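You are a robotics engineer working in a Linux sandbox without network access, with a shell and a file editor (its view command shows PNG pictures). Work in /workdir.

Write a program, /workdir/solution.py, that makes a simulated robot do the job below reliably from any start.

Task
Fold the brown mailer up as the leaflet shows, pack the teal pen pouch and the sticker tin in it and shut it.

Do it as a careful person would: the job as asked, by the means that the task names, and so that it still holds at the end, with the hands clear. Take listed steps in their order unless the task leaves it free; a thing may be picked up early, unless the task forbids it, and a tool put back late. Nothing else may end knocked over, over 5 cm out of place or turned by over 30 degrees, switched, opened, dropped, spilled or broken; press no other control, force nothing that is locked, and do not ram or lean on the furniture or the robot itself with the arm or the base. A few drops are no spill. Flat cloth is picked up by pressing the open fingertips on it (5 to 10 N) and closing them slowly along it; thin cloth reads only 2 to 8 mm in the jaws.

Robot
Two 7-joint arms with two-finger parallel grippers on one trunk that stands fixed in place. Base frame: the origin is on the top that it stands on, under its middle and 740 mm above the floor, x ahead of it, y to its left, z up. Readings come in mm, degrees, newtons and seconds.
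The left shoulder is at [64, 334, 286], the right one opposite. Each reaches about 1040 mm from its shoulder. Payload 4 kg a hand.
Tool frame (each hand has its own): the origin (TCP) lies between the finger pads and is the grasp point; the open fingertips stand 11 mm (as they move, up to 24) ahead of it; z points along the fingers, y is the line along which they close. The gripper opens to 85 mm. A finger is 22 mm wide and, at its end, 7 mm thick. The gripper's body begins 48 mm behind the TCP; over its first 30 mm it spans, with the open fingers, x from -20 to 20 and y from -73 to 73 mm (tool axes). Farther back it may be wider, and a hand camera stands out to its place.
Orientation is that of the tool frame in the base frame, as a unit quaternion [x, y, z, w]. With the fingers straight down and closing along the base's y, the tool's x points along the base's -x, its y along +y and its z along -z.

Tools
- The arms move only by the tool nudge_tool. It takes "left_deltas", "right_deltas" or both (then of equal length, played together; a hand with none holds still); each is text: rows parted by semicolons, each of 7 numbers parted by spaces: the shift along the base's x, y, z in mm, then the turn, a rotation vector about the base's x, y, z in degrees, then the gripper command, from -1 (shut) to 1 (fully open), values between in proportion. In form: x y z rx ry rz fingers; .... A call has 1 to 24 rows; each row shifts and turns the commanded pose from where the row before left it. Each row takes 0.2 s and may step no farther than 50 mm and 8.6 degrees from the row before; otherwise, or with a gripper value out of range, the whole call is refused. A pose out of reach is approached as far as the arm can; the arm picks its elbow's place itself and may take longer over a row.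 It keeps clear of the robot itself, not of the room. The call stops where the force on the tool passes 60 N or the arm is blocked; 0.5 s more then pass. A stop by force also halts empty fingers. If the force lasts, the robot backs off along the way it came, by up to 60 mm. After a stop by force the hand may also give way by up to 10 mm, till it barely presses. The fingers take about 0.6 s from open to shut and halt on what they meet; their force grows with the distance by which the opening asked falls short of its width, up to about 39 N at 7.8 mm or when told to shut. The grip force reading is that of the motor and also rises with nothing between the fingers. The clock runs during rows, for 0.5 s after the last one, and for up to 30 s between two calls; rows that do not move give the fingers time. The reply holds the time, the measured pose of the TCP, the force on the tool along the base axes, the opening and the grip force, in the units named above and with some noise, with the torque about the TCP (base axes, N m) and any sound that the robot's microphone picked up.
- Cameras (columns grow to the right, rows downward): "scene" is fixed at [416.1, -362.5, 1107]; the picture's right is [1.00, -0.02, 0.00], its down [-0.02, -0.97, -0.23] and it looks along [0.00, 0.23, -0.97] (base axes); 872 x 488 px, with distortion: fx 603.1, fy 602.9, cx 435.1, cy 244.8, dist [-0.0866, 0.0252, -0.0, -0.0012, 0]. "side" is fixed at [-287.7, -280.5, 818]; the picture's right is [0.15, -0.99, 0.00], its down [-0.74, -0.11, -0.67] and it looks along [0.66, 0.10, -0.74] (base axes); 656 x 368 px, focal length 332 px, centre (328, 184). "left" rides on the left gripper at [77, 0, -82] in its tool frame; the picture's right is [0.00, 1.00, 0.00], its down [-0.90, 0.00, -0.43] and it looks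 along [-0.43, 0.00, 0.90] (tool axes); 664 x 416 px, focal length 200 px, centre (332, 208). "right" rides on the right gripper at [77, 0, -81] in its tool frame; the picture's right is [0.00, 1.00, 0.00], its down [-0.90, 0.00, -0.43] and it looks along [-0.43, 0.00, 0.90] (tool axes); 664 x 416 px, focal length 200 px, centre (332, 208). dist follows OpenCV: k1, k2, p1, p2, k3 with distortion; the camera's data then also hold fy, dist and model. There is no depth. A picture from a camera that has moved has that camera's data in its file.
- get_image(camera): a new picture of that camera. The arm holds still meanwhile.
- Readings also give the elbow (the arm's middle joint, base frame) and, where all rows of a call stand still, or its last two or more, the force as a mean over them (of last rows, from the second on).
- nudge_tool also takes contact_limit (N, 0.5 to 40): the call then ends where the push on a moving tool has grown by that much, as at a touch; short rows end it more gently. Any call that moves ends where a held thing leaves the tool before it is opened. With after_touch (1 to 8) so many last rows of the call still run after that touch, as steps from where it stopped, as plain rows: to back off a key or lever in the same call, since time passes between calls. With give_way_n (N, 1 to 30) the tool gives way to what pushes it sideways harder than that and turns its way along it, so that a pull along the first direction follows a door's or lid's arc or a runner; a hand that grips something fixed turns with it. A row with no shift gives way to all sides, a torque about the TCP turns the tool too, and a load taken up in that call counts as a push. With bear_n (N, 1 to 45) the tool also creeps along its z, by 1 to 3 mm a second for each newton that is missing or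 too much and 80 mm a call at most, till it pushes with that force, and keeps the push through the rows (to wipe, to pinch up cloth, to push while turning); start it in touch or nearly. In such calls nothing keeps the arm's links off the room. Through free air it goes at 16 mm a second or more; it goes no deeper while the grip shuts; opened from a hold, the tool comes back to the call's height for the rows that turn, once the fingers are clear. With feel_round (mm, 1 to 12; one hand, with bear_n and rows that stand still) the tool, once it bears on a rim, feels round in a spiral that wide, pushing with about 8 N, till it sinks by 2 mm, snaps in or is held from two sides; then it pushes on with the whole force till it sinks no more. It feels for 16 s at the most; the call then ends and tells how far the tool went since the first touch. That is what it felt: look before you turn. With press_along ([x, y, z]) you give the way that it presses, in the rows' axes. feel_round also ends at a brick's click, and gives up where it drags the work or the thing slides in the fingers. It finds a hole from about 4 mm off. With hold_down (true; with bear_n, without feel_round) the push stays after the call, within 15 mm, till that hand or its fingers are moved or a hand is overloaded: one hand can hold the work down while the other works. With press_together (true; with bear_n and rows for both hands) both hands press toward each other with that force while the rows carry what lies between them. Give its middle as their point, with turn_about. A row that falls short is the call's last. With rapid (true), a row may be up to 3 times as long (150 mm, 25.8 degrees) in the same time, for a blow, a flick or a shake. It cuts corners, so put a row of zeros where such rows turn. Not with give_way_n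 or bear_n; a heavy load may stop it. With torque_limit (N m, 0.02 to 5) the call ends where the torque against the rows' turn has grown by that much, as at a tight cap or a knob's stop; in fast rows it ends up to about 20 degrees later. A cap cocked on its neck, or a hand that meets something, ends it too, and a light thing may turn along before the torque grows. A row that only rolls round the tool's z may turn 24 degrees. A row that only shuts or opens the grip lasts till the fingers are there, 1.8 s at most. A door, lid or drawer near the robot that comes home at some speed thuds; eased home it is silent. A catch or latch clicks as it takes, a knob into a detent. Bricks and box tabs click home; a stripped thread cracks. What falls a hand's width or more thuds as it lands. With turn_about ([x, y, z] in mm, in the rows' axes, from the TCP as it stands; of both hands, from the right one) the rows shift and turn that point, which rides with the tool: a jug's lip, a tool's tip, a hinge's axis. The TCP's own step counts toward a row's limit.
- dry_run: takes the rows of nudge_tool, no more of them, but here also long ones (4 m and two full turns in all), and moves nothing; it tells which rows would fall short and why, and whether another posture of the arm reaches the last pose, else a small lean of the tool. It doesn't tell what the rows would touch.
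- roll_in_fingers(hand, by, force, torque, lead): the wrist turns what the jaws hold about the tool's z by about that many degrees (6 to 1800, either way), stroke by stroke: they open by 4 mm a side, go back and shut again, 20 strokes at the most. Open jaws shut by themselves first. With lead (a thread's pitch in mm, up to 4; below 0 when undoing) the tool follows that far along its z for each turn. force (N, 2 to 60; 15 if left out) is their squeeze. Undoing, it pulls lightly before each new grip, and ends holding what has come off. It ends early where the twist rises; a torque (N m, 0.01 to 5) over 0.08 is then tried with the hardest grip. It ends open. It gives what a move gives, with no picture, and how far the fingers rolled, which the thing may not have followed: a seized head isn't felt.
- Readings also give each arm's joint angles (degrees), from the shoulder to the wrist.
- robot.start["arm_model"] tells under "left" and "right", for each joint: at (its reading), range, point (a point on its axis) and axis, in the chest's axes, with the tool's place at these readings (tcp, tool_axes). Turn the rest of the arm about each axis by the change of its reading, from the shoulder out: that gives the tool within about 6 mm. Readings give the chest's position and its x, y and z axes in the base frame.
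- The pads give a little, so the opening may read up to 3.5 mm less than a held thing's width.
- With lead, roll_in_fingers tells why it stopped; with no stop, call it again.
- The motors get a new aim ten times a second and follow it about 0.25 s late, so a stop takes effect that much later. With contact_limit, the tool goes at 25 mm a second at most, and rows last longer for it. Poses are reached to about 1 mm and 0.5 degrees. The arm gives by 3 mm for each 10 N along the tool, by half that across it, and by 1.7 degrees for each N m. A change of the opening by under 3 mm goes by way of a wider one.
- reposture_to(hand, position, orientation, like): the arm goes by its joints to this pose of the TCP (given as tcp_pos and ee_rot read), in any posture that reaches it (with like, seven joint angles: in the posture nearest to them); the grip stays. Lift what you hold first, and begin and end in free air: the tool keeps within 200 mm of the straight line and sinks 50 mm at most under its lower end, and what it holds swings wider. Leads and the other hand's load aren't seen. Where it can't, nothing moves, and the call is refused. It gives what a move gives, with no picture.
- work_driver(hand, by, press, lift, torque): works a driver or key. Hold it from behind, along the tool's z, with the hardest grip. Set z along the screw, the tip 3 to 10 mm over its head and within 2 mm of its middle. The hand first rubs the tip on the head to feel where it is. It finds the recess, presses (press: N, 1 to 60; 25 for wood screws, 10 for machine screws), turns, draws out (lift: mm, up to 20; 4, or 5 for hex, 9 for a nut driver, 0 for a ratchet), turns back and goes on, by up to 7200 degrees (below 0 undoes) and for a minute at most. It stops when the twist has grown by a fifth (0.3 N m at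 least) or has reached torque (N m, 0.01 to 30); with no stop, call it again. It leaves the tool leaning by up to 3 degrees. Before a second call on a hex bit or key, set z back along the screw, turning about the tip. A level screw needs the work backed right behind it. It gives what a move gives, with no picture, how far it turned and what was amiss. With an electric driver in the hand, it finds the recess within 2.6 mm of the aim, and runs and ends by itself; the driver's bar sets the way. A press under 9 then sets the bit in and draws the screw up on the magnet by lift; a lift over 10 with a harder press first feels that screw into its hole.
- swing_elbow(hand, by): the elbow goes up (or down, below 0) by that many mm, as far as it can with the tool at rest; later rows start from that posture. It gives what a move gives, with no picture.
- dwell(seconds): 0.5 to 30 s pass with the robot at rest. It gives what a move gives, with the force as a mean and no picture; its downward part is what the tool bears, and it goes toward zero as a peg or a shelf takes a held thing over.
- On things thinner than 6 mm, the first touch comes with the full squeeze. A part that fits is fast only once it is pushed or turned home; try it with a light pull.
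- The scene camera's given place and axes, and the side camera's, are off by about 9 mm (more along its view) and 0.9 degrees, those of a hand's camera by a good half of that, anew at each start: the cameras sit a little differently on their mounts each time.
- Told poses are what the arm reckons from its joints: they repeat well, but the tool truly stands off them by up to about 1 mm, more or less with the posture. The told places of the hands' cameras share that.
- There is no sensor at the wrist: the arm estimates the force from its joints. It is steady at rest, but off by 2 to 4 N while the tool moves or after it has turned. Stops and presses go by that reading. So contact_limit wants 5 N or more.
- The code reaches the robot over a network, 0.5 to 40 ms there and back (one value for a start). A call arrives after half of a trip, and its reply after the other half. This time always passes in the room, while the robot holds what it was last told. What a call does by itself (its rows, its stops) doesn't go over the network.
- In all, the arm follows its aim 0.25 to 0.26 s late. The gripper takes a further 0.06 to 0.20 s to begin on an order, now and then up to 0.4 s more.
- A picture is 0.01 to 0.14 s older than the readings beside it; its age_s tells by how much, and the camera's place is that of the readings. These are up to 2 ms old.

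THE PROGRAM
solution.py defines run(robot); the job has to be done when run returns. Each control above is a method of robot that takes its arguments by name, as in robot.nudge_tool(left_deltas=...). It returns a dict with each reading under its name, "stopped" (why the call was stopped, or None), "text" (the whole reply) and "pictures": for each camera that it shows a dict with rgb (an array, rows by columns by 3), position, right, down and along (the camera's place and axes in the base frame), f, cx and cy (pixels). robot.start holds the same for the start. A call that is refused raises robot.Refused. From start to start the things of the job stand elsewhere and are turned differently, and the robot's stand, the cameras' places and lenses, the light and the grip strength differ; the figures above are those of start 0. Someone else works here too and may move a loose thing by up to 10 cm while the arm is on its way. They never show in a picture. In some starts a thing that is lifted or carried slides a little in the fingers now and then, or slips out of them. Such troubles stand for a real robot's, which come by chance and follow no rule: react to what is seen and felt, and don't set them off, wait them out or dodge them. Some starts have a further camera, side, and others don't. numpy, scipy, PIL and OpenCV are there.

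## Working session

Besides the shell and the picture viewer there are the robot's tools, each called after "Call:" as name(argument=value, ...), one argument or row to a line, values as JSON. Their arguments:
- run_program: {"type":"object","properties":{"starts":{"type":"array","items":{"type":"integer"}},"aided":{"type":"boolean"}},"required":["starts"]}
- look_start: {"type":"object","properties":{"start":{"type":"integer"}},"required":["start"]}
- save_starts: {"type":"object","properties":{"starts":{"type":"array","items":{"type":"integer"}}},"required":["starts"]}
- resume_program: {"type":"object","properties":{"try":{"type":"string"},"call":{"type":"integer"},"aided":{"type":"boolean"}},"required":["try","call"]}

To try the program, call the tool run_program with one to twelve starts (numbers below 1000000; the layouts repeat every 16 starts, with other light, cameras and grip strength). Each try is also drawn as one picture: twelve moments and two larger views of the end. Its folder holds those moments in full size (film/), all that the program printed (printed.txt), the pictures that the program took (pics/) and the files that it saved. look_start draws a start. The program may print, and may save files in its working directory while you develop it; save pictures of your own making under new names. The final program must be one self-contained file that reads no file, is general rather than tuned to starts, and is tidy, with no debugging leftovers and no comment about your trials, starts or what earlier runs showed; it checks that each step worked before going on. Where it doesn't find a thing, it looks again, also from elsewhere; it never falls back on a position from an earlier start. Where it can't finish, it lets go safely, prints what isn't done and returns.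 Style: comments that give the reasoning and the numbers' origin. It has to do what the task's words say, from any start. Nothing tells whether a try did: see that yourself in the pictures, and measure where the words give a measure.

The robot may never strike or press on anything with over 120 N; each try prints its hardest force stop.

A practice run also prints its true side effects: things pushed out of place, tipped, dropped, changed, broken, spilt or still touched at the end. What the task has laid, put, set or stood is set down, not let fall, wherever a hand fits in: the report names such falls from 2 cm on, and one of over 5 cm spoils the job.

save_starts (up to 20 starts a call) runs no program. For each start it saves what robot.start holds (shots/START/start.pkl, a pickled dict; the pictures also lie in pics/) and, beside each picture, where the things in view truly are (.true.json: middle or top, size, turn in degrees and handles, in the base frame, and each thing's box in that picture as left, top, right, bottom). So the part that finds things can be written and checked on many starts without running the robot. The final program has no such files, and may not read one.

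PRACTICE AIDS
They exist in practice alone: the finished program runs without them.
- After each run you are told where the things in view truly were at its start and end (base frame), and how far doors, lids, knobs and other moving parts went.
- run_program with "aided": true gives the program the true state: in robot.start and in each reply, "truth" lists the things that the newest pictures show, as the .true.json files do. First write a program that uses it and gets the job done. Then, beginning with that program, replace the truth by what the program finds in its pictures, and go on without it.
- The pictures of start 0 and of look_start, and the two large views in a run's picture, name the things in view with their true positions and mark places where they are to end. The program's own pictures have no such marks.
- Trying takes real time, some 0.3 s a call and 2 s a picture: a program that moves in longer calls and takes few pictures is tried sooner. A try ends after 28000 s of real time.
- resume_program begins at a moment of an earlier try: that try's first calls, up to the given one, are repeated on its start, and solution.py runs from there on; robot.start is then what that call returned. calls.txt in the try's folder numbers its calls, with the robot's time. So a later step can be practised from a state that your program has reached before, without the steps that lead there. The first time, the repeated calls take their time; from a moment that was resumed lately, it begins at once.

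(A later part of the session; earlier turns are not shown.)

Call:
run_program(
  starts=[814,806,808,810,812,815,800,804,830,809,802,803],
)

```text
start 814: the program ran to its end; ended at 989 s after 598 calls; force stops 0; side effects: none; picture: runs/083_start814/film.png
truly, at the start (base frame, mm): brown mailer middle [138.0, 160.0, 2.0], turned 129.0 degrees; teal pen pouch middle [72.0, 545.0, 11.0], turned 164.0 degrees; brown mailer inside top [135.0, 157.0, 3.0], turned 129.0 degrees; sticker tin middle [37.0, -133.0, 9.0], turned -142.0 degrees; mailer leaflet middle [454.0, 195.0, 133.0], turned -73.0 degrees; brown mailer left front ear middle [281.0, 122.0, 2.0], turned to -0.0 degrees (shut 90.0, open 0.0); brown mailer left inner wall middle [264.0, 6.0, 2.0], turned to 0.0 degrees (shut 90.0, open 0.0); brown mailer left wall top middle [242.0, 32.0, 2.0], turned to 0.0 degrees (shut 90.0, open 0.0); brown mailer left outer wall middle [220.0, 59.0, 2.0], turned to -0.0 degrees (shut 90.0, open 0.0); brown mailer front wall middle [206.0, 215.0, 2.0], turned to 0.0 degrees (shut 90.0, open 0.0); brown mailer left back ear middle [147.0, 12.0, 2.0], turned to 0.0 degrees (shut 90.0, open 0.0)
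truly, at the end (base frame, mm): brown mailer middle [304.0, -173.0, 2.0], turned 94.0 degrees; teal pen pouch middle [308.0, -169.0, 14.0], turned 4.0 degrees; brown mailer inside top [300.0, -173.0, 3.0], turned 94.0 degrees; sticker tin middle [310.0, -172.0, 34.0], turned 131.0 degrees; brown mailer right lid wing middle [281.0, -83.0, 107.0], turned to 78.8 degrees (shut 90.0, open 0.0); brown mailer left lid wing middle [293.0, -265.0, 107.0], turned to 79.2 degrees (shut 90.0, open 0.0); brown mailer tuck flap middle [311.0, -172.0, 181.0], turned to 34.5 degrees (shut 90.0, open 0.0); brown mailer right wall top middle [298.0, -78.0, 64.0], turned to 92.0 degrees (shut 90.0, open 0.0); brown mailer left wall top middle [311.0, -268.0, 64.0], turned to 91.6 degrees (shut 90.0, open 0.0); brown mailer lid middle [266.0, -176.0, 115.0], turned to 25.3 degrees (shut 90.0, open 0.0); brown mailer left back ear middle [278.0, -270.0, 33.0], turned to 89.5 degrees (shut 90.0, open 0.0); brown mailer right outer wall middle [297.0, -75.0, 33.0], turned to 89.5 degrees (shut 90.0, open 0.0); brown mailer left outer wall middle [311.0, -271.0, 33.0], turned to 89.5 degrees (shut 90.0, open 0.0); brown mailer right inner wall middle [298.0, -82.0, 33.0], turned to 87.3 degrees (shut 90.0, open 0.0); brown mailer left inner wall middle [310.0, -264.0, 33.0], turned to 87.7 degrees (shut 90.0, open 0.0); brown mailer right front ear middle [329.0, -76.0, 32.0], turned to 89.5 degrees (shut 90.0, open 0.0)
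truly, parts that move: brown mailer left front ear turns from 90 (shut) to 0 (open) degrees: -0 at the start, -48 to 149.7 on the way, 89.5 at the end; brown mailer left inner wall turns from 90 (shut) to 0 (open) degrees: 0 at the start, 0 to 109.4 on the way, 87.7 at the end; brown mailer left wall top turns from 90 (shut) to 0 (open) degrees: 0 at the start, 0 to 99.2 on the way, 91.6 at the end; brown mailer left outer wall turns from 90 (shut) to 0 (open) degrees: -0 at the start, -0 to 90.4 on the way, 89.5 at the end; brown mailer front wall turns from 90 (shut) to 0 (open) degrees: 0 at the start, 0 to 151.8 on the way, 89.6 at the end; brown mailer left back ear turns from 90 (shut) to 0 (open) degrees: 0 at the start, 0 to 171.2 on the way, 89.5 at the end; brown mailer left lid wing turns from 90 (shut) to 0 (open) degrees: 0 at the start, 0 to 92.2 on the way, 79.2 at the end; brown mailer lid turns from 90 (shut) to 0 (open) degrees: -0 at the start, -4.8 to 50.1 on the way, 25.3 at the end
fold the wings in: left hand out of reach, approached as far as the arm can: row 2 (row 2: the arm would meet the other arm; short by 32.0 mm and 0.0 degrees)
fold the wings in: the fingers missed the card
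fold the wings in: the fingers missed the card
fold the wings in: the fingers missed the card
fold the wings in: the fingers missed the card
Stopped: could not fold the wings in. Not done: fold the wings in, shut the lid, press the box square.

start 806: the program ran to its end; ended at 280 s after 164 calls; force stops 0; side effects: none; picture: runs/083_start806/film.png
truly, at the start (base frame, mm): brown mailer middle [241.0, 21.0, 2.0], turned 95.0 degrees; teal pen pouch middle [196.0, -338.0, 11.0], turned -106.0 degrees; brown mailer inside top [237.0, 21.0, 3.0], turned 95.0 degrees; sticker tin middle [80.0, 234.0, 9.0], turned -87.0 degrees; brown mailer right front ear middle [316.0, 149.0, 2.0], turned to -0.0 degrees (shut 90.0, open 0.0); brown mailer front wall middle [328.0, 29.0, 2.0], turned to -0.0 degrees (shut 90.0, open 0.0); brown mailer left front ear middle [338.0, -90.0, 2.0], turned to -0.0 degrees (shut 90.0, open 0.0); brown mailer right wall top middle [225.0, 186.0, 2.0], turned to 0.0 degrees (shut 90.0, open 0.0); brown mailer right outer wall middle [229.0, 151.0, 2.0], turned to -0.0 degrees (shut 90.0, open 0.0); brown mailer right inner wall middle [222.0, 220.0, 2.0], turned to 0.0 degrees (shut 90.0, open 0.0); brown mailer left inner wall middle [259.0, -177.0, 2.0], turned to 0.0 degrees (shut 90.0, open 0.0); brown mailer left wall top middle [256.0, -143.0, 2.0], turned to 0.0 degrees (shut 90.0, open 0.0); brown mailer left outer wall middle [253.0, -108.0, 2.0], turned to -0.0 degrees (shut 90.0, open 0.0); brown mailer right back ear middle [143.0, 133.0, 2.0], turned to 0.0 degrees (shut 90.0, open 0.0); brown mailer back wall middle [153.0, 13.0, 2.0], turned to -0.0 degrees (shut 90.0, open 0.0); brown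 mailer left back ear middle [165.0, -106.0, 2.0], turned to 0.0 degrees (shut 90.0, open 0.0)
truly, at the end (base frame, mm): brown mailer middle [241.0, 21.0, 2.0], turned 95.0 degrees; teal pen pouch middle [196.0, -338.0, 11.0], turned -106.0 degrees; brown mailer inside top [237.0, 21.0, 3.0], turned 95.0 degrees; sticker tin middle [78.0, 252.0, 9.0], turned -68.0 degrees
truly, parts that move: brown mailer right front ear turns from 90 (shut) to 0 (open) degrees: -0 at the start, -0 to -0 on the way, -0 at the end; brown mailer front wall turns from 90 (shut) to 0 (open) degrees: -0 at the start, -0 to -0 on the way, -0 at the end; brown mailer left front ear turns from 90 (shut) to 0 (open) degrees: -0 at the start, -0 to -0 on the way, -0 at the end; brown mailer right wall top turns from 90 (shut) to 0 (open) degrees: 0 at the start, 0 to 0 on the way, 0 at the end; brown mailer right outer wall turns from 90 (shut) to 0 (open) degrees: -0 at the start, -0 to -0 on the way, -0 at the end; brown mailer right inner wall turns from 90 (shut) to 0 (open) degrees: 0 at the start, 0 to 0 on the way, 0 at the end; brown mailer left inner wall turns from 90 (shut) to 0 (open) degrees: 0 at the start, 0 to 0 on the way, 0 at the end; brown mailer left wall top turns from 90 (shut) to 0 (open) degrees: 0 at the start, 0 to 0 on the way, 0 at the end
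sticker tin: it does not sit well in the fingers
fold the front wall: the sticker tin is nowhere to be seen
sticker tin: it is not where it was
fold the front wall: the sticker tin is nowhere to be seen
sticker tin: it is not where it was
fold the front wall: the sticker tin is nowhere to be seen
sticker tin: it is not where it was
fold the front wall: the sticker tin is nowhere to be seen
sticker tin: it is not where it was
fold the front wall: the sticker tin is nowhere to be seen
Stopped: could not fold the front wall. Not done: fold the front wall, fold the left back ear, fold the right back ear, fold the front ears, raise the back wall, fold the left side, fold the right side, pack the pen pouch, pack the sticker tin, crease the tuck flap, fold the wings in, shut the lid, press the box square.

start 808: the program ran to its end; ended at 1096 s after 638 calls; force stops 0; side effects: none; picture: runs/083_start808/film.png
truly, at the start (base frame, mm): brown mailer middle [202.0, 75.0, 2.0], turned 116.0 degrees; teal pen pouch middle [155.0, -310.0, 11.0], turned 9.0 degrees; brown mailer inside top [198.0, 73.0, 3.0], turned 116.0 degrees; sticker tin middle [214.0, 342.0, 9.0], turned -158.0 degrees; brown mailer left front ear middle [332.0, 5.0, 2.0], turned to -0.0 degrees (shut 90.0, open 0.0); brown mailer left inner wall middle [289.0, -104.0, 2.0], turned to 0.0 degrees (shut 90.0, open 0.0); brown mailer left wall top middle [274.0, -74.0, 2.0], turned to 0.0 degrees (shut 90.0, open 0.0); brown mailer left outer wall middle [259.0, -42.0, 2.0], turned to -0.0 degrees (shut 90.0, open 0.0); brown mailer right front ear middle [227.0, 220.0, 2.0], turned to -0.0 degrees (shut 90.0, open 0.0); brown mailer front wall middle [281.0, 113.0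, 2.0], turned to 0.0 degrees (shut 90.0, open 0.0); brown mailer left back ear middle [177.0, -71.0, 2.0], turned to 0.0 degrees (shut 90.0, open 0.0); brown mailer right outer wall middle [145.0, 191.0, 2.0], turned to -0.0 degrees (shut 90.0, open 0.0); brown mailer right wall top middle [130.0, 223.0, 2.0], turned to 0.0 degrees (shut 90.0, open 0.0); brown mailer back wall middle [123.0, 36.0, 2.0], turned to -0.0 degrees (shut 90.0, open 0.0); brown mailer right inner wall middle [115.0, 254.0, 2.0], turned to 0.0 degrees (shut 90.0, open 0.0); brown mailer left lid wing middle [93.0, -101.0, 2.0], turned to 0.0 degrees (shut 90.0, open 0.0)
truly, at the end (base frame, mm): brown mailer middle [308.0, -1.0, 2.0], turned 88.0 degrees; teal pen pouch middle [319.0, 2.0, 14.0], turned 179.0 degrees; sticker tin middle [315.0, -2.0, 34.0], turned -80.0 degrees; brown mailer left wall top middle [305.0, -96.0, 64.0], turned to 91.9 degrees (shut 90.0, open 0.0); brown mailer right wall top middle [311.0, 95.0, 64.0], turned to 92.7 degrees (shut 90.0, open 0.0); brown mailer left lid wing middle [304.0, -88.0, 42.0], turned to 88.9 degrees (shut 90.0, open 0.0); brown mailer right lid wing middle [309.0, 87.0, 42.0], turned to 88.9 degrees (shut 90.0, open 0.0); brown mailer left outer wall middle [305.0, -99.0, 33.0], turned to 89.6 degrees (shut 90.0, open 0.0); brown mailer right outer wall middle [311.0, 98.0, 33.0], turned to 89.6 degrees (shut 90.0, open 0.0); brown mailer left inner wall middle [305.0, -92.0, 33.0], turned to 87.4 degrees (shut 90.0, open 0.0); brown mailer right inner wall middle [310.0, 91.0, 33.0], turned to 86.6 degrees (shut 90.0, open 0.0); brown mailer left front ear middle [336.0, -97.0, 31.0], turned to 89.5 degrees (shut 90.0, open 0.0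); brown mailer left back ear middle [273.0, -95.0, 32.0], turned to 89.5 degrees (shut 90.0, open 0.0); brown mailer lid middle [305.0, -1.0, 65.0], turned to 89.9 degrees (shut 90.0, open 0.0); brown mailer tuck flap middle [360.0, -2.0, 38.0], turned to 89.7 degrees (shut 90.0, open 0.0); brown mailer front wall middle [364.0, -2.0, 33.0], turned to 91.2 degrees (shut 90.0, open 0.0)
truly, parts that move: brown mailer left front ear turns from 90 (shut) to 0 (open) degrees: -0 at the start, -44.6 to 151.1 on the way, 89.5 at the end; brown mailer left inner wall turns from 90 (shut) to 0 (open) degrees: 0 at the start, 0 to 110.6 on the way, 87.4 at the end; brown mailer left wall top turns from 90 (shut) to 0 (open) degrees: 0 at the start, -1.5 to 95.4 on the way, 91.9 at the end; brown mailer left outer wall turns from 90 (shut) to 0 (open) degrees: -0 at the start, -0 to 90.4 on the way, 89.6 at the end; brown mailer right front ear turns from 90 (shut) to 0 (open) degrees: -0 at the start, -44.6 to 149.6 on the way, 89.5 at the end; brown mailer front wall turns from 90 (shut) to 0 (open) degrees: 0 at the start, 0 to 150.9 on the way, 91.2 at the end; brown mailer left back ear turns from 90 (shut) to 0 (open) degrees: 0 at the start, 0 to 170.5 on the way, 89.5 at the end; brown mailer right outer wall turns from 90 (shut) to 0 (open) degrees: -0 at the start, -0 to 90.4 on the way, 89.6 at the end
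pen pouch: left hand out of reach, approached as far as the arm can: row 2 (row 2: the arm would meet the other arm; short by 28.0 mm and 1.0 degrees)
pen pouch: left hand out of reach, approached as far as the arm can: row 2 (row 2: the arm would meet the other arm; short by 26.0 mm and 0.0 degrees)
pen pouch: left hand out of reach, approached as far as the arm can: row 2 (row 2: the arm would meet the other arm; short by 24.0 mm and 0.0 degrees)
pen pouch: left hand out of reach, approached as far as the arm can: row 2 (row 2: the arm would meet the other arm; short by 25.0 mm and 0.0 degrees)
fold the front wall: left hand out of reach, approached as far as the arm can: row 1 (row 1: the arm would meet the other arm; short by 35.0 mm and 0.0 degrees)
pen pouch: it slipped out of the fingers

start 810: the program ran to its end; ended at 716 s after 438 calls; force stops 0; side effects: none; picture: runs/083_start810/film.png
truly, at the start (base frame, mm): brown mailer middle [220.0, -52.0, 2.0], turned 100.0 degrees; teal pen pouch middle [231.0, -424.0, 11.0], turned -42.0 degrees; brown mailer inside top [216.0, -53.0, 3.0], turned 100.0 degrees; sticker tin middle [217.0, 341.0, 9.0], turned -146.0 degrees; brown mailer left inner wall middle [255.0, -248.0, 2.0], turned to 0.0 degrees (shut 90.0, open 0.0); brown mailer left front ear middle [327.0, -155.0, 2.0], turned to -0.0 degrees (shut 90.0, open 0.0); brown mailer left wall top middle [249.0, -214.0, 2.0], turned to 0.0 degrees (shut 90.0, open 0.0); brown mailer left outer wall middle [243.0, -180.0, 2.0], turned to -0.0 degrees (shut 90.0, open 0.0); brown mailer front wall middle [307.0, -37.0, 2.0], turned to 0.0 degrees (shut 90.0, open 0.0); brown mailer right front ear middle [285.0, 81.0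, 2.0], turned to -0.0 degrees (shut 90.0, open 0.0); brown mailer left back ear middle [156.0, -185.0, 2.0], turned to 0.0 degrees (shut 90.0, open 0.0)
truly, at the end (base frame, mm): brown mailer middle [326.0, -162.0, 2.0], turned 102.0 degrees; teal pen pouch middle [332.0, -164.0, 14.0], turned 12.0 degrees; brown mailer inside top [322.0, -163.0, 3.0], turned 102.0 degrees; sticker tin middle [331.0, -161.0, 34.0], turned -145.0 degrees; brown mailer right wall top middle [305.0, -69.0, 65.0], turned to 90.6 degrees (shut 90.0, open 0.0); brown mailer left wall top middle [347.0, -255.0, 64.0], turned to 91.4 degrees (shut 90.0, open 0.0); brown mailer right lid wing middle [305.0, -78.0, 42.0], turned to 89.0 degrees (shut 90.0, open 0.0); brown mailer left lid wing middle [343.0, -248.0, 42.0], turned to 89.0 degrees (shut 90.0, open 0.0); brown mailer right outer wall middle [305.0, -66.0, 33.0], turned to 89.6 degrees (shut 90.0, open 0.0); brown mailer left outer wall middle [347.0, -259.0, 33.0], turned to 89.6 degrees (shut 90.0, open 0.0); brown mailer right inner wall middle [306.0, -73.0, 33.0], turned to 88.7 degrees (shut 90.0, open 0.0); brown mailer left inner wall middle [346.0, -252.0, 33.0], turned to 87.9 degrees (shut 90.0, open 0.0); brown mailer left front ear middle [377.0, -249.0, 31.0], turned to 89.5 degrees (shut 90.0, open 0.0); brown mailer right back ear middle [274.0, -76.0, 32.0], turned to 89.5 degrees (shut 90.0, open 0.0); brown mailer left back ear middle [315.0, -262.0, 32.0], turned to 89.5 degrees (shut 90.0, open 0.0); brown mailer lid middle [324.0, -163.0, 65.0], turned to 90.5 degrees (shut 90.0, open 0.0)
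truly, parts that move: brown mailer left inner wall turns from 90 (shut) to 0 (open) degrees: 0 at the start, 0 to 110 on the way, 87.9 at the end; brown mailer left front ear turns from 90 (shut) to 0 (open) degrees: -0 at the start, -27.9 to 149.6 on the way, 89.5 at the end; brown mailer left wall top turns from 90 (shut) to 0 (open) degrees: 0 at the start, 0 to 93.7 on the way, 91.4 at the end; brown mailer left outer wall turns from 90 (shut) to 0 (open) degrees: -0 at the start, -0.2 to 90.3 on the way, 89.6 at the end; brown mailer front wall turns from 90 (shut) to 0 (open) degrees: 0 at the start, -0.4 to 146.9 on the way, 91.2 at the end; brown mailer right front ear turns from 90 (shut) to 0 (open) degrees: -0 at the start, -27.9 to 150 on the way, 89.5 at the end; brown mailer left back ear turns from 90 (shut) to 0 (open) degrees: 0 at the start, 0 to 169.4 on the way, 89.5 at the end; brown mailer back wall turns from 90 (shut) to 0 (open) degrees: -0 at the start, -0.1 to 89.1 on the way, 89.1 at the end

start 812: the program ran to its end; ended at 851 s after 518 calls; force stops 0; side effects: none; picture: runs/083_start812/film.png
truly, at the start (base frame, mm): brown mailer middle [244.0, 123.0, 2.0], turned 116.0 degrees; teal pen pouch middle [200.0, -290.0, 11.0], turned -169.0 degrees; brown mailer inside top [240.0, 121.0, 3.0], turned 116.0 degrees; sticker tin middle [254.0, 371.0, 9.0], turned -120.0 degrees; brown mailer left wall top middle [316.0, -25.0, 2.0], turned to 0.0 degrees (shut 90.0, open 0.0); brown mailer left inner wall middle [331.0, -56.0, 2.0], turned to 0.0 degrees (shut 90.0, open 0.0); brown mailer left front ear middle [374.0, 53.0, 2.0], turned to -0.0 degrees (shut 90.0, open 0.0); brown mailer left outer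 wall middle [301.0, 6.0, 2.0], turned to -0.0 degrees (shut 90.0, open 0.0); brown mailer left back ear middle [218.0, -23.0, 2.0], turned to 0.0 degrees (shut 90.0, open 0.0); brown mailer front wall middle [323.0, 161.0, 2.0], turned to 0.0 degrees (shut 90.0, open 0.0); brown mailer back wall middle [165.0, 85.0, 2.0], turned to -0.0 degrees (shut 90.0, open 0.0); brown mailer left lid wing middle [135.0, -52.0, 2.0], turned to 0.0 degrees (shut 90.0, open 0.0); brown mailer right front ear middle [270.0, 269.0, 2.0], turned to -0.0 degrees (shut 90.0, open 0.0); brown mailer lid middle [87.0, 47.0, 2.0], turned to -0.0 degrees (shut 90.0, open 0.0); brown mailer right outer wall middle [187.0, 240.0, 2.0], turned to -0.0 degrees (shut 90.0, open 0.0); brown mailer right wall top middle [172.0, 272.0, 2.0], turned to 0.0 degrees (shut 90.0, open 0.0)
truly, at the end (base frame, mm): brown mailer middle [331.0, -120.0, 2.0], turned 102.0 degrees; teal pen pouch middle [328.0, -123.0, 14.0], turned -168.0 degrees; brown mailer inside top [327.0, -121.0, 3.0], turned 102.0 degrees; sticker tin middle [334.0, -120.0, 34.0], turned 61.0 degrees; brown mailer right wall top middle [311.0, -27.0, 65.0], turned to 90.6 degrees (shut 90.0, open 0.0); brown mailer left wall top middle [350.0, -213.0, 64.0], turned to 91.6 degrees (shut 90.0, open 0.0); brown mailer right lid wing middle [311.0, -35.0, 42.0], turned to 89.0 degrees (shut 90.0, open 0.0); brown mailer left lid wing middle [347.0, -206.0, 42.0], turned to 89.0 degrees (shut 90.0, open 0.0); brown mailer right outer wall middle [311.0, -23.0, 33.0], turned to 89.6 degrees (shut 90.0, open 0.0); brown mailer left outer wall middle [351.0, -216.0, 33.0], turned to 89.6 degrees (shut 90.0, open 0.0); brown mailer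 right inner wall middle [312.0, -30.0, 33.0], turned to 88.8 degrees (shut 90.0, open 0.0); brown mailer left inner wall middle [349.0, -209.0, 33.0], turned to 87.7 degrees (shut 90.0, open 0.0); brown mailer right front ear middle [342.0, -21.0, 31.0], turned to 89.5 degrees (shut 90.0, open 0.0); brown mailer left front ear middle [380.0, -207.0, 31.0], turned to 89.5 degrees (shut 90.0, open 0.0); brown mailer right back ear middle [280.0, -33.0, 32.0], turned to 89.5 degrees (shut 90.0, open 0.0); brown mailer left back ear middle [319.0, -220.0, 32.0], turned to 89.5 degrees (shut 90.0, open 0.0)
truly, parts that move: brown mailer left wall top turns from 90 (shut) to 0 (open) degrees: 0 at the start, 0 to 93.9 on the way, 91.6 at the end; brown mailer left inner wall turns from 90 (shut) to 0 (open) degrees: 0 at the start, 0 to 101.4 on the way, 87.7 at the end; brown mailer left front ear turns from 90 (shut) to 0 (open) degrees: -0 at the start, -41.9 to 149.9 on the way, 89.5 at the end; brown mailer left outer wall turns from 90 (shut) to 0 (open) degrees: -0 at the start, -0 to 90.2 on the way, 89.6 at the end; brown mailer left back ear turns from 90 (shut) to 0 (open) degrees: 0 at the start, 0 to 169.9 on the way, 89.5 at the end; brown mailer front wall turns from 90 (shut) to 0 (open) degrees: 0 at the start, 0 to 150.2 on the way, 91.2 at the end; brown mailer back wall turns from 90 (shut) to 0 (open) degrees: -0 at the start, -0 to 89.1 on the way, 89.1 at the end; brown mailer left lid wing turns from 90 (shut) to 0 (open) degrees: 0 at the start, 0 to 96 on the way, 89 at the end
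pen pouch: it slipped out of the fingers

start 815: the program ran to its end; ended at 759 s after 457 calls; force stops 0; side effects: none; picture: runs/083_start815/film.png
truly, at the start (base frame, mm): brown mailer middle [253.0, 16.0, 2.0], turned 121.0 degrees; teal pen pouch middle [186.0, -298.0, 11.0], turned 10.0 degrees; brown mailer inside top [250.0, 13.0, 3.0], turned 121.0 degrees; sticker tin middle [270.0, 236.0, 9.0], turned 99.0 degrees; brown mailer front wall middle [328.0, 61.0, 2.0], turned to 0.0 degrees (shut 90.0, open 0.0); brown mailer right front ear middle [265.0, 163.0, 2.0], turned to -0.0 degrees (shut 90.0, open 0.0); brown mailer left front ear middle [389.0, -42.0, 2.0], turned to -0.0 degrees (shut 90.0, open 0.0); brown mailer right outer wall middle [186.0, 127.0, 2.0], turned to -0.0 degrees (shut 90.0, open 0.0); brown mailer left inner wall middle [356.0, -155.0, 2.0], turned to 0.0 degrees (shut 90.0, open 0.0); brown mailer right wall top middle [168.0, 157.0, 2.0], turned to 0.0 degrees (shut 90.0, open 0.0); brown mailer left outer wall middle [320.0, -96.0, 2.0], turned to -0.0 degrees (shut 90.0, open 0.0); brown mailer left wall top middle [338.0, -126.0, 2.0], turned to 0.0 degrees (shut 90.0, open 0.0); brown mailer right inner wall middle [150.0, 186.0, 2.0], turned to 0.0 degrees (shut 90.0, open 0.0); brown mailer back wall middle [178.0, -30.0, 2.0], turned to -0.0 degrees (shut 90.0, open 0.0); brown mailer right back ear middle [117.0, 73.0, 2.0], turned to 0.0 degrees (shut 90.0, open 0.0); brown mailer left back ear middle [241.0, -132.0, 2.0], turned to 0.0 degrees (shut 90.0, open 0.0)
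truly, at the end (base frame, mm): brown mailer middle [326.0, -141.0, 2.0], turned 103.0 degrees; teal pen pouch middle [334.0, -142.0, 14.0], turned 14.0 degrees; brown mailer inside top [323.0, -142.0, 3.0], turned 103.0 degrees; sticker tin middle [334.0, -140.0, 34.0], turned -157.0 degrees; brown mailer right wall top middle [305.0, -49.0, 65.0], turned to 90.6 degrees (shut 90.0, open 0.0); brown mailer left wall top middle [348.0, -234.0, 65.0], turned to 91.0 degrees (shut 90.0, open 0.0); brown mailer right lid wing middle [305.0, -57.0, 42.0], turned to 88.9 degrees (shut 90.0, open 0.0); brown mailer left lid wing middle [344.0, -227.0, 42.0], turned to 88.9 degrees (shut 90.0, open 0.0); brown mailer right outer wall middle [304.0, -46.0, 33.0], turned to 89.6 degrees (shut 90.0, open 0.0); brown mailer left outer wall middle [349.0, -237.0, 33.0], turned to 89.6 degrees (shut 90.0, open 0.0); brown mailer right inner wall middle [306.0, -52.0, 33.0], turned to 88.8 degrees (shut 90.0, open 0.0); brown mailer left inner wall middle [347.0, -230.0, 33.0], turned to 88.4 degrees (shut 90.0, open 0.0); brown mailer right front ear middle [335.0, -42.0, 31.0], turned to 89.5 degrees (shut 90.0, open 0.0); brown mailer left front ear middle [378.0, -227.0, 31.0], turned to 89.5 degrees (shut 90.0, open 0.0); brown mailer right back ear middle [274.0, -56.0, 32.0], turned to 89.5 degrees (shut 90.0, open 0.0); brown mailer left back ear middle [317.0, -241.0, 32.0], turned to 89.5 degrees (shut 90.0, open 0.0)
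truly, parts that move: brown mailer front wall turns from 90 (shut) to 0 (open) degrees: 0 at the start, 0 to 148.5 on the way, 91.2 at the end; brown mailer right front ear turns from 90 (shut) to 0 (open) degrees: -0 at the start, -34.5 to 150.1 on the way, 89.5 at the end; brown mailer left front ear turns from 90 (shut) to 0 (open) degrees: -0 at the start, -34.5 to 150.6 on the way, 89.5 at the end; brown mailer right outer wall turns from 90 (shut) to 0 (open) degrees: -0 at the start, -0 to 90.4 on the way, 89.6 at the end; brown mailer left inner wall turns from 90 (shut) to 0 (open) degrees: 0 at the start, 0 to 110.1 on the way, 88.4 at the end; brown mailer right wall top turns from 90 (shut) to 0 (open) degrees: 0 at the start, 0 to 99.6 on the way, 90.6 at the end; brown mailer left outer wall turns from 90 (shut) to 0 (open) degrees: -0 at the start, -0 to 90.3 on the way, 89.6 at the end; brown mailer left wall top turns from 90 (shut) to 0 (open) degrees: 0 at the start, 0 to 94 on the way, 91 at the end
sticker tin: it has been moved

start 800: the program ran to its end; ended at 776 s after 458 calls; force stops 0; side effects: none; picture: runs/083_start800/film.png
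truly, at the start (base frame, mm): brown mailer middle [431.0, -230.0, 2.0], turned -29.0 degrees; teal pen pouch middle [18.0, -120.0, 11.0], turned 90.0 degrees; brown mailer inside top [433.0, -227.0, 3.0], turned -29.0 degrees; sticker tin middle [822.0, -46.0, 9.0], turned 119.0 degrees; brown mailer right front ear middle [493.0, -365.0, 2.0], turned to -0.0 degrees (shut 90.0, open 0.0); brown mailer front wall middle [388.0, -307.0, 2.0], turned to 0.0 degrees (shut 90.0, open 0.0); brown mailer right outer wall middle [544.0, -294.0, 2.0], turned to -0.0 degrees (shut 90.0, open 0.0); brown mailer right wall top middle [575.0, -311.0, 2.0], turned to 0.0 degrees (shut 90.0, open 0.0); brown mailer right inner wall middle [604.0, -328.0, 2.0], turned to 0.0 degrees (shut 90.0, open 0.0); mailer leaflet middle [440.0, 177.0, 133.0], turned -12.0 degrees; brown mailer right back ear middle [578.0, -214.0, 2.0], turned to 0.0 degrees (shut 90.0, open 0.0); brown mailer tuck flap middle [557.0, -6.0, 2.0], turned to -0.0 degrees (shut 90.0, open 0.0); brown mailer left front ear middle [284.0, -247.0, 2.0], turned to -0.0 degrees (shut 90.0, open 0.0); brown mailer back wall middle [474.0, -154.0, 2.0], turned to -0.0 degrees (shut 90.0, open 0.0); brown mailer lid middle [516.0, -78.0, 2.0], turned to -0.0 degrees (shut 90.0, open 0.0); brown mailer left lid wing middle [420.0, -24.0, 2.0], turned to 0.0 degrees (shut 90.0, open 0.0)
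truly, at the end (base frame, mm): brown mailer middle [324.0, -141.0, 2.0], turned 102.0 degrees; teal pen pouch middle [329.0, -142.0, 14.0], turned -167.0 degrees; brown mailer inside top [320.0, -141.0, 3.0], turned 102.0 degrees; sticker tin middle [329.0, -139.0, 34.0], turned -47.0 degrees; brown mailer right wall top middle [303.0, -48.0, 65.0], turned to 88.3 degrees (shut 90.0, open 0.0); brown mailer left wall top middle [344.0, -234.0, 65.0], turned to 89.5 degrees (shut 90.0, open 0.0); brown mailer right lid wing middle [303.0, -56.0, 42.0], turned to 89.0 degrees (shut 90.0, open 0.0); brown mailer left lid wing middle [341.0, -226.0, 42.0], turned to 88.9 degrees (shut 90.0, open 0.0); brown mailer left outer wall middle [345.0, -237.0, 33.0], turned to 89.6 degrees (shut 90.0, open 0.0); brown mailer right outer wall middle [303.0, -44.0, 33.0], turned to 89.6 degrees (shut 90.0, open 0.0); brown mailer right inner wall middle [304.0, -51.0, 34.0], turned to 91.0 degrees (shut 90.0, open 0.0); brown mailer left inner wall middle [343.0, -230.0, 34.0], turned to 89.8 degrees (shut 90.0, open 0.0); brown mailer left front ear middle [374.0, -227.0, 31.0], turned to 89.5 degrees (shut 90.0, open 0.0); brown mailer right front ear middle [334.0, -41.0, 31.0], turned to 89.5 degrees (shut 90.0, open 0.0); brown mailer right back ear middle [272.0, -55.0, 32.0], turned to 89.5 degrees (shut 90.0, open 0.0); brown mailer left back ear middle [313.0, -240.0, 32.0], turned to 89.5 degrees (shut 90.0, open 0.0)
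truly, parts that move: brown mailer right front ear turns from 90 (shut) to 0 (open) degrees: -0 at the start, -44.6 to 150.1 on the way, 89.5 at the end; brown mailer front wall turns from 90 (shut) to 0 (open) degrees: 0 at the start, 0 to 150.9 on the way, 91.2 at the end; brown mailer right outer wall turns from 90 (shut) to 0 (open) degrees: -0 at the start, -0 to 90.5 on the way, 89.6 at the end; brown mailer right wall top turns from 90 (shut) to 0 (open) degrees: 0 at the start, 0 to 95.7 on the way, 88.3 at the end; brown mailer right inner wall turns from 90 (shut) to 0 (open) degrees: 0 at the start, 0 to 101.2 on the way, 91 at the end; brown mailer right back ear turns from 90 (shut) to 0 (open) degrees: 0 at the start, 0 to 169.6 on the way, 89.5 at the end; brown mailer tuck flap turns from 90 (shut) to 0 (open) degrees: -0 at the start, -0.6 to 115.9 on the way, 89.3 at the end; brown mailer left front ear turns from 90 (shut) to 0 (open) degrees: -0 at the start, -44.6 to 149.5 on the way, 89.5 at the end

start 804: the program ran to its end; ended at 746 s after 454 calls; force stops 0; side effects: none; picture: runs/083_start804/film.png
truly, at the start (base frame, mm): brown mailer middle [227.0, -31.0, 2.0], turned 73.0 degrees; teal pen pouch middle [267.0, -419.0, 11.0], turned 74.0 degrees; brown mailer inside top [223.0, -30.0, 3.0], turned 73.0 degrees; sticker tin middle [101.0, 224.0, 9.0], turned -22.0 degrees; brown mailer right front ear middle [345.0, 58.0, 2.0], turned to -0.0 degrees (shut 90.0, open 0.0); brown mailer left front ear middle [275.0, -171.0, 2.0], turned to -0.0 degrees (shut 90.0, open 0.0); brown mailer front wall middle [311.0, -57.0, 2.0], turned to 0.0 degrees (shut 90.0, open 0.0); brown mailer right outer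 wall middle [265.0, 93.0, 2.0], turned to -0.0 degrees (shut 90.0, open 0.0); brown mailer right wall top middle [275.0, 127.0, 2.0], turned to 0.0 degrees (shut 90.0, open 0.0); brown mailer right inner wall middle [285.0, 159.0, 2.0], turned to 0.0 degrees (shut 90.0, open 0.0); brown mailer left inner wall middle [170.0, -222.0, 2.0], turned to 0.0 degrees (shut 90.0, open 0.0); brown mailer left wall top middle [179.0, -189.0, 2.0], turned to 0.0 degrees (shut 90.0, open 0.0); brown mailer left outer wall middle [190.0, -156.0, 2.0], turned to -0.0 degrees (shut 90.0, open 0.0)
truly, at the end (base frame, mm): brown mailer middle [340.0, -162.0, 2.0], turned 100.0 degrees; teal pen pouch middle [348.0, -165.0, 14.0], turned -170.0 degrees; brown mailer inside top [336.0, -163.0, 3.0], turned 100.0 degrees; brown mailer right wall top middle [323.0, -69.0, 65.0], turned to 90.2 degrees (shut 90.0, open 0.0); brown mailer left wall top middle [357.0, -256.0, 64.0], turned to 91.7 degrees (shut 90.0, open 0.0); brown mailer right lid wing middle [322.0, -77.0, 42.0], turned to 88.9 degrees (shut 90.0, open 0.0); brown mailer left lid wing middle [354.0, -249.0, 42.0], turned to 88.9 degrees (shut 90.0, open 0.0); brown mailer right outer wall middle [322.0, -65.0, 33.0], turned to 89.6 degrees (shut 90.0, open 0.0); brown mailer left outer wall middle [358.0, -259.0, 33.0], turned to 89.6 degrees (shut 90.0, open 0.0); brown mailer right inner wall middle [323.0, -73.0, 34.0], turned to 89.2 degrees (shut 90.0, open 0.0); brown mailer left inner wall middle [356.0, -252.0, 33.0], turned to 87.6 degrees (shut 90.0, open 0.0); brown mailer right front ear middle [353.0, -63.0, 31.0], turned to 89.5 degrees (shut 90.0, open 0.0); brown mailer left front ear middle [387.0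, -250.0, 31.0], turned to 89.5 degrees (shut 90.0, open 0.0); brown mailer right back ear middle [291.0, -75.0, 32.0], turned to 89.5 degrees (shut 90.0, open 0.0); brown mailer left back ear middle [326.0, -262.0, 32.0], turned to 89.5 degrees (shut 90.0, open 0.0); brown mailer lid middle [337.0, -163.0, 66.0], turned to 89.8 degrees (shut 90.0, open 0.0)
truly, parts that move: brown mailer right front ear turns from 90 (shut) to 0 (open) degrees: -0 at the start, -35.5 to 149.4 on the way, 89.5 at the end; brown mailer left front ear turns from 90 (shut) to 0 (open) degrees: -0 at the start, -35.5 to 151.5 on the way, 89.5 at the end; brown mailer front wall turns from 90 (shut) to 0 (open) degrees: 0 at the start, -0.1 to 148.7 on the way, 91.2 at the end; brown mailer right outer wall turns from 90 (shut) to 0 (open) degrees: -0 at the start, -0 to 90.5 on the way, 89.6 at the end; brown mailer right wall top turns from 90 (shut) to 0 (open) degrees: 0 at the start, 0 to 93.9 on the way, 90.2 at the end; brown mailer right inner wall turns from 90 (shut) to 0 (open) degrees: 0 at the start, 0 to 109.5 on the way, 89.2 at the end; brown mailer left inner wall turns from 90 (shut) to 0 (open) degrees: 0 at the start, 0 to 99.6 on the way, 87.6 at the end; brown mailer left wall top turns from 90 (shut) to 0 (open) degrees: 0 at the start, 0 to 99.4 on the way, 91.7 at the end
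pen pouch: it has been moved

start 830: the program ran to its end; ended at 870 s after 526 calls; force stops 0; side effects: none; picture: runs/083_start830/film.png
truly, at the start (base frame, mm): brown mailer middle [138.0, 160.0, 2.0], turned 129.0 degrees; teal pen pouch middle [72.0, 545.0, 11.0], turned 164.0 degrees; brown mailer inside top [135.0, 157.0, 3.0], turned 129.0 degrees; sticker tin middle [37.0, -133.0, 9.0], turned -142.0 degrees; mailer leaflet middle [454.0, 195.0, 133.0], turned -73.0 degrees; brown mailer left front ear middle [281.0, 122.0, 2.0], turned to -0.0 degrees (shut 90.0, open 0.0); brown mailer left inner wall middle [264.0, 6.0, 2.0], turned to 0.0 degrees (shut 90.0, open 0.0); brown mailer left wall top middle [242.0, 32.0, 2.0], turned to 0.0 degrees (shut 90.0, open 0.0); brown mailer left outer wall middle [220.0, 59.0, 2.0], turned to -0.0 degrees (shut 90.0, open 0.0); brown mailer front wall middle [206.0, 215.0, 2.0], turned to 0.0 degrees (shut 90.0, open 0.0); brown mailer left back ear middle [147.0, 12.0, 2.0], turned to 0.0 degrees (shut 90.0, open 0.0); brown mailer back wall middle [70.0, 104.0, 2.0], turned to -0.0 degrees (shut 90.0, open 0.0)
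truly, at the end (base frame, mm): brown mailer middle [313.0, -170.0, 2.0], turned 90.0 degrees; teal pen pouch middle [315.0, -173.0, 14.0], turned -177.0 degrees; sticker tin middle [312.0, -170.0, 34.0], turned 153.0 degrees; brown mailer left wall top middle [313.0, -266.0, 65.0], turned to 89.6 degrees (shut 90.0, open 0.0); brown mailer right wall top middle [313.0, -75.0, 65.0], turned to 90.8 degrees (shut 90.0, open 0.0); brown mailer left lid wing middle [311.0, -258.0, 42.0], turned to 88.9 degrees (shut 90.0, open 0.0); brown mailer right lid wing middle [312.0, -83.0, 42.0], turned to 88.9 degrees (shut 90.0, open 0.0); brown mailer left outer wall middle [313.0, -269.0, 33.0], turned to 89.6 degrees (shut 90.0, open 0.0); brown mailer right outer wall middle [313.0, -72.0, 33.0], turned to 89.6 degrees (shut 90.0, open 0.0); brown mailer left inner wall middle [313.0, -262.0, 34.0], turned to 89.8 degrees (shut 90.0, open 0.0); brown mailer right inner wall middle [313.0, -79.0, 33.0], turned to 88.5 degrees (shut 90.0, open 0.0); brown mailer left front ear middle [344.0, -266.0, 31.0], turned to 89.5 degrees (shut 90.0, open 0.0); brown mailer right front ear middle [344.0, -75.0, 31.0], turned to 89.5 degrees (shut 90.0, open 0.0); brown mailer left back ear middle [281.0, -265.0, 32.0], turned to 89.5 degrees (shut 90.0, open 0.0); brown mailer right back ear middle [282.0, -75.0, 32.0], turned to 89.5 degrees (shut 90.0, open 0.0); brown mailer lid middle [311.0, -170.0, 65.0], turned to 90.0 degrees (shut 90.0, open 0.0)
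truly, parts that move: brown mailer left front ear turns from 90 (shut) to 0 (open) degrees: -0 at the start, -42.8 to 149.4 on the way, 89.5 at the end; brown mailer left inner wall turns from 90 (shut) to 0 (open) degrees: 0 at the start, 0 to 108.1 on the way, 89.8 at the end; brown mailer left wall top turns from 90 (shut) to 0 (open) degrees: 0 at the start, -0.1 to 98.9 on the way, 89.6 at the end; brown mailer left outer wall turns from 90 (shut) to 0 (open) degrees: -0 at the start, -0 to 90.4 on the way, 89.6 at the end; brown mailer front wall turns from 90 (shut) to 0 (open) degrees: 0 at the start, 0 to 150.5 on the way, 91.2 at the end; brown mailer left back ear turns from 90 (shut) to 0 (open) degrees: 0 at the start, 0 to 170.3 on the way, 89.5 at the end; brown mailer back wall turns from 90 (shut) to 0 (open) degrees: -0 at the start, -0.1 to 89.1 on the way, 89.1 at the end; brown mailer left lid wing turns from 90 (shut) to 0 (open) degrees: 0 at the start, 0 to 96.6 on the way, 88.9 at the end

start 809: the program ran to its end; ended at 751 s after 458 calls; force stops 0; side effects: none; picture: runs/083_start809/film.png
truly, at the start (base frame, mm): brown mailer middle [217.0, -244.0, 2.0], turned 80.0 degrees; teal pen pouch middle [206.0, -594.0, 11.0], turned -146.0 degrees; brown mailer inside top [213.0, -244.0, 3.0], turned 80.0 degrees; sticker tin middle [109.0, 46.0, 9.0], turned -131.0 degrees; brown mailer right front ear middle [323.0, -141.0, 2.0], turned to -0.0 degrees (shut 90.0, open 0.0); brown mailer right inner wall middle [252.0, -48.0, 2.0], turned to 0.0 degrees (shut 90.0, open 0.0); brown mailer right wall top middle [246.0, -82.0, 2.0], turned to 0.0 degrees (shut 90.0, open 0.0); brown mailer right outer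 wall middle [239.0, -116.0, 2.0], turned to -0.0 degrees (shut 90.0, open 0.0); brown mailer right back ear middle [152.0, -111.0, 2.0], turned to 0.0 degrees (shut 90.0, open 0.0); brown mailer front wall middle [303.0, -260.0, 2.0], turned to 0.0 degrees (shut 90.0, open 0.0); brown mailer left inner wall middle [182.0, -440.0, 2.0], turned to 0.0 degrees (shut 90.0, open 0.0); brown mailer left wall top middle [188.0, -407.0, 2.0], turned to 0.0 degrees (shut 90.0, open 0.0); brown mailer back wall middle [130.0, -229.0, 2.0], turned to -0.0 degrees (shut 90.0, open 0.0); brown mailer right lid wing middle [64.0, -105.0, 2.0], turned to 0.0 degrees (shut 90.0, open 0.0); brown mailer left outer wall middle [194.0, -372.0, 2.0], turned to -0.0 degrees (shut 90.0, open 0.0); brown mailer left front ear middle [281.0, -378.0, 2.0], turned to -0.0 degrees (shut 90.0, open 0.0)
truly, at the end (base frame, mm): brown mailer middle [320.0, -138.0, 2.0], turned 101.0 degrees; teal pen pouch middle [327.0, -140.0, 14.0], turned 11.0 degrees; brown mailer inside top [316.0, -139.0, 3.0], turned 101.0 degrees; sticker tin middle [327.0, -133.0, 34.0], turned 41.0 degrees; brown mailer right wall top middle [302.0, -45.0, 65.0], turned to 89.6 degrees (shut 90.0, open 0.0); brown mailer left wall top middle [338.0, -232.0, 65.0], turned to 90.6 degrees (shut 90.0, open 0.0); brown mailer right lid wing middle [301.0, -53.0, 42.0], turned to 89.0 degrees (shut 90.0, open 0.0); brown mailer left lid wing middle [334.0, -225.0, 42.0], turned to 89.0 degrees (shut 90.0, open 0.0); brown mailer right outer wall middle [301.0, -42.0, 33.0], turned to 89.6 degrees (shut 90.0, open 0.0); brown mailer left outer wall middle [338.0, -235.0, 33.0], turned to 89.6 degrees (shut 90.0, open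 0.0); brown mailer right inner wall middle [302.0, -49.0, 34.0], turned to 89.7 degrees (shut 90.0, open 0.0); brown mailer left inner wall middle [337.0, -228.0, 33.0], turned to 88.7 degrees (shut 90.0, open 0.0); brown mailer right front ear middle [332.0, -39.0, 31.0], turned to 89.5 degrees (shut 90.0, open 0.0); brown mailer left front ear middle [368.0, -226.0, 31.0], turned to 89.5 degrees (shut 90.0, open 0.0); brown mailer right back ear middle [270.0, -51.0, 32.0], turned to 89.5 degrees (shut 90.0, open 0.0); brown mailer left back ear middle [306.0, -238.0, 32.0], turned to 89.5 degrees (shut 90.0, open 0.0)
truly, parts that move: brown mailer right front ear turns from 90 (shut) to 0 (open) degrees: -0 at the start, -34.9 to 150.1 on the way, 89.5 at the end; brown mailer right inner wall turns from 90 (shut) to 0 (open) degrees: 0 at the start, 0 to 109.8 on the way, 89.7 at the end; brown mailer right wall top turns from 90 (shut) to 0 (open) degrees: 0 at the start, 0 to 99.4 on the way, 89.6 at the end; brown mailer right outer wall turns from 90 (shut) to 0 (open) degrees: -0 at the start, -0 to 90.4 on the way, 89.6 at the end; brown mailer right back ear turns from 90 (shut) to 0 (open) degrees: 0 at the start, -0.1 to 170.2 on the way, 89.5 at the end; brown mailer front wall turns from 90 (shut) to 0 (open) degrees: 0 at the start, -0.1 to 148.6 on the way, 91.2 at the end; brown mailer left inner wall turns from 90 (shut) to 0 (open) degrees: 0 at the start, 0 to 108.9 on the way, 88.7 at the end; brown mailer left wall top turns from 90 (shut) to 0 (open) degrees: 0 at the start, 0 to 93.8 on the way, 90.6 at the end

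start 802: the program ran to its end; ended at 794 s after 477 calls; force stops 0; side effects: none; picture: runs/083_start802/film.png
truly, at the start (base frame, mm): brown mailer middle [248.0, 216.0, 2.0], turned 168.0 degrees; teal pen pouch middle [652.0, 155.0, 11.0], turned -116.0 degrees; brown mailer inside top [247.0, 213.0, 3.0], turned 168.0 degrees; sticker tin middle [17.0, 133.0, 9.0], turned 137.0 degrees; brown mailer left back ear middle [347.0, 106.0, 2.0], turned to 0.0 degrees (shut 90.0, open 0.0); brown mailer left lid wing middle [318.0, 22.0, 2.0], turned to 0.0 degrees (shut 90.0, open 0.0); mailer leaflet middle [304.0, -178.0, 133.0], turned -180.0 degrees; brown mailer left wall top middle [409.0, 181.0, 2.0], turned to 0.0 degrees (shut 90.0, open 0.0); brown mailer left outer wall middle [375.0, 188.0, 2.0], turned to -0.0 degrees (shut 90.0, open 0.0); brown mailer left inner wall middle [442.0, 174.0, 2.0], turned to 0.0 degrees (shut 90.0, open 0.0); brown mailer back wall middle [229.0, 130.0, 2.0], turned to -0.0 degrees (shut 90.0, open 0.0); brown mailer lid middle [210.0, 46.0, 2.0], turned to -0.0 degrees (shut 90.0, open 0.0); brown mailer tuck flap middle [193.0, -35.0, 2.0], turned to -0.0 degrees (shut 90.0, open 0.0); brown mailer left front ear middle [384.0, 275.0, 2.0], turned to -0.0 degrees (shut 90.0, open 0.0); brown mailer front wall middle [267.0, 302.0, 2.0], turned to 0.0 degrees (shut 90.0, open 0.0); brown mailer right lid wing middle [103.0, 69.0, 2.0], turned to 0.0 degrees (shut 90.0, open 0.0)
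truly, at the end (base frame, mm): brown mailer middle [325.0, 137.0, 2.0], turned 80.0 degrees; teal pen pouch middle [327.0, 135.0, 14.0], turned -10.0 degrees; brown mailer inside top [321.0, 138.0, 3.0], turned 80.0 degrees; sticker tin middle [331.0, 135.0, 34.0], turned -136.0 degrees; brown mailer right wall top middle [342.0, 231.0, 64.0], turned to 92.4 degrees (shut 90.0, open 0.0); brown mailer left wall top middle [308.0, 44.0, 65.0], turned to 90.5 degrees (shut 90.0, open 0.0); brown mailer right lid wing middle [339.0, 224.0, 42.0], turned to 88.9 degrees (shut 90.0, open 0.0); brown mailer left lid wing middle [308.0, 52.0, 42.0], turned to 89.0 degrees (shut 90.0, open 0.0); brown mailer right outer wall middle [343.0, 234.0, 33.0], turned to 89.6 degrees (shut 90.0, open 0.0); brown mailer left outer wall middle [307.0, 40.0, 33.0], turned to 89.6 degrees (shut 90.0, open 0.0); brown mailer right inner wall middle [341.0, 227.0, 33.0], turned to 87.0 degrees (shut 90.0, open 0.0); brown mailer left inner wall middle [309.0, 48.0, 34.0], turned to 88.9 degrees (shut 90.0, open 0.0); brown mailer right front ear middle [373.0, 225.0, 31.0], turned to 89.5 degrees (shut 90.0, open 0.0); brown mailer left front ear middle [338.0, 38.0, 31.0], turned to 89.5 degrees (shut 90.0, open 0.0); brown mailer right back ear middle [311.0, 237.0, 32.0], turned to 89.5 degrees (shut 90.0, open 0.0); brown mailer left back ear middle [277.0, 50.0, 32.0], turned to 89.5 degrees (shut 90.0, open 0.0)
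truly, parts that move: brown mailer left back ear turns from 90 (shut) to 0 (open) degrees: 0 at the start, 0 to 169.5 on the way, 89.5 at the end; brown mailer left lid wing turns from 90 (shut) to 0 (open) degrees: 0 at the start, 0 to 95.3 on the way, 89 at the end; brown mailer left wall top turns from 90 (shut) to 0 (open) degrees: 0 at the start, -0.8 to 95.4 on the way, 90.5 at the end; brown mailer left outer wall turns from 90 (shut) to 0 (open) degrees: -0 at the start, -0 to 90.4 on the way, 89.6 at the end; brown mailer left inner wall turns from 90 (shut) to 0 (open) degrees: 0 at the start, -0.6 to 109.9 on the way, 88.9 at the end; brown mailer back wall turns from 90 (shut) to 0 (open) degrees: -0 at the start, -0 to 89.5 on the way, 89.5 at the end; brown mailer lid turns from 90 (shut) to 0 (open) degrees: -0 at the start, -1.4 to 92.3 on the way, 90.2 at the end; brown mailer tuck flap turns from 90 (shut) to 0 (open) degrees: -0 at the start, -0.3 to 116.7 on the way, 89.5 at the end

start 803: the program ran to its end; ended at 720 s after 428 calls; force stops 0; side effects: none; picture: runs/083_start803/film.png
truly, at the start (base frame, mm): brown mailer middle [206.0, -102.0, 2.0], turned 56.0 degrees; teal pen pouch middle [265.0, -399.0, 11.0], turned -36.0 degrees; brown mailer inside top [203.0, -100.0, 3.0], turned 56.0 degrees; sticker tin middle [62.0, 220.0, 9.0], turned -25.0 degrees; brown mailer right front ear middle [345.0, -51.0, 2.0], turned to -0.0 degrees (shut 90.0, open 0.0); brown mailer right inner wall middle [317.0, 63.0, 2.0], turned to 0.0 degrees (shut 90.0, open 0.0); brown mailer right wall top middle [298.0, 35.0, 2.0], turned to 0.0 degrees (shut 90.0, open 0.0); brown mailer right outer wall middle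 [279.0, 6.0, 2.0], turned to -0.0 degrees (shut 90.0, open 0.0); brown mailer front wall middle [279.0, -151.0, 2.0], turned to 0.0 degrees (shut 90.0, open 0.0)
truly, at the end (base frame, mm): brown mailer middle [325.0, -160.0, 2.0], turned 101.0 degrees; teal pen pouch middle [330.0, -162.0, 14.0], turned 11.0 degrees; brown mailer inside top [322.0, -161.0, 3.0], turned 101.0 degrees; sticker tin middle [331.0, -158.0, 34.0], turned 36.0 degrees; brown mailer right wall top middle [308.0, -67.0, 65.0], turned to 90.5 degrees (shut 90.0, open 0.0); brown mailer left wall top middle [343.0, -254.0, 64.0], turned to 91.7 degrees (shut 90.0, open 0.0); brown mailer right lid wing middle [307.0, -75.0, 41.0], turned to 89.0 degrees (shut 90.0, open 0.0); brown mailer left lid wing middle [340.0, -247.0, 41.0], turned to 89.0 degrees (shut 90.0, open 0.0); brown mailer right outer wall middle [307.0, -64.0, 33.0], turned to 89.6 degrees (shut 90.0, open 0.0); brown mailer left outer wall middle [344.0, -257.0, 33.0], turned to 89.6 degrees (shut 90.0, open 0.0); brown mailer right inner wall middle [308.0, -71.0, 34.0], turned to 88.9 degrees (shut 90.0, open 0.0); brown mailer left inner wall middle [343.0, -250.0, 33.0], turned to 87.6 degrees (shut 90.0, open 0.0); brown mailer right front ear middle [338.0, -61.0, 31.0], turned to 89.5 degrees (shut 90.0, open 0.0); brown mailer left front ear middle [374.0, -248.0, 31.0], turned to 89.5 degrees (shut 90.0, open 0.0); brown mailer right back ear middle [277.0, -73.0, 32.0], turned to 89.5 degrees (shut 90.0, open 0.0); brown mailer left back ear middle [312.0, -260.0, 32.0], turned to 89.5 degrees (shut 90.0, open 0.0)
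truly, parts that move: brown mailer right front ear turns from 90 (shut) to 0 (open) degrees: -0 at the start, -45.8 to 149.8 on the way, 89.5 at the end; brown mailer right inner wall turns from 90 (shut) to 0 (open) degrees: 0 at the start, 0 to 109.4 on the way, 88.9 at the end; brown mailer right wall top turns from 90 (shut) to 0 (open) degrees: 0 at the start, 0 to 93.8 on the way, 90.5 at the end; brown mailer right outer wall turns from 90 (shut) to 0 (open) degrees: -0 at the start, -0 to 90.4 on the way, 89.6 at the end; brown mailer front wall turns from 90 (shut) to 0 (open) degrees: 0 at the start, 0 to 151.3 on the way, 90.8 at the end; brown mailer left front ear turns from 90 (shut) to 0 (open) degrees: -0 at the start, -45.8 to 149.8 on the way, 89.5 at the end; brown mailer left outer wall turns from 90 (shut) to 0 (open) degrees: -0 at the start, -0 to 90.4 on the way, 89.6 at the end; brown mailer left wall top turns from 90 (shut) to 0 (open) degrees: 0 at the start, 0 to 99.4 on the way, 91.7 at the end
```

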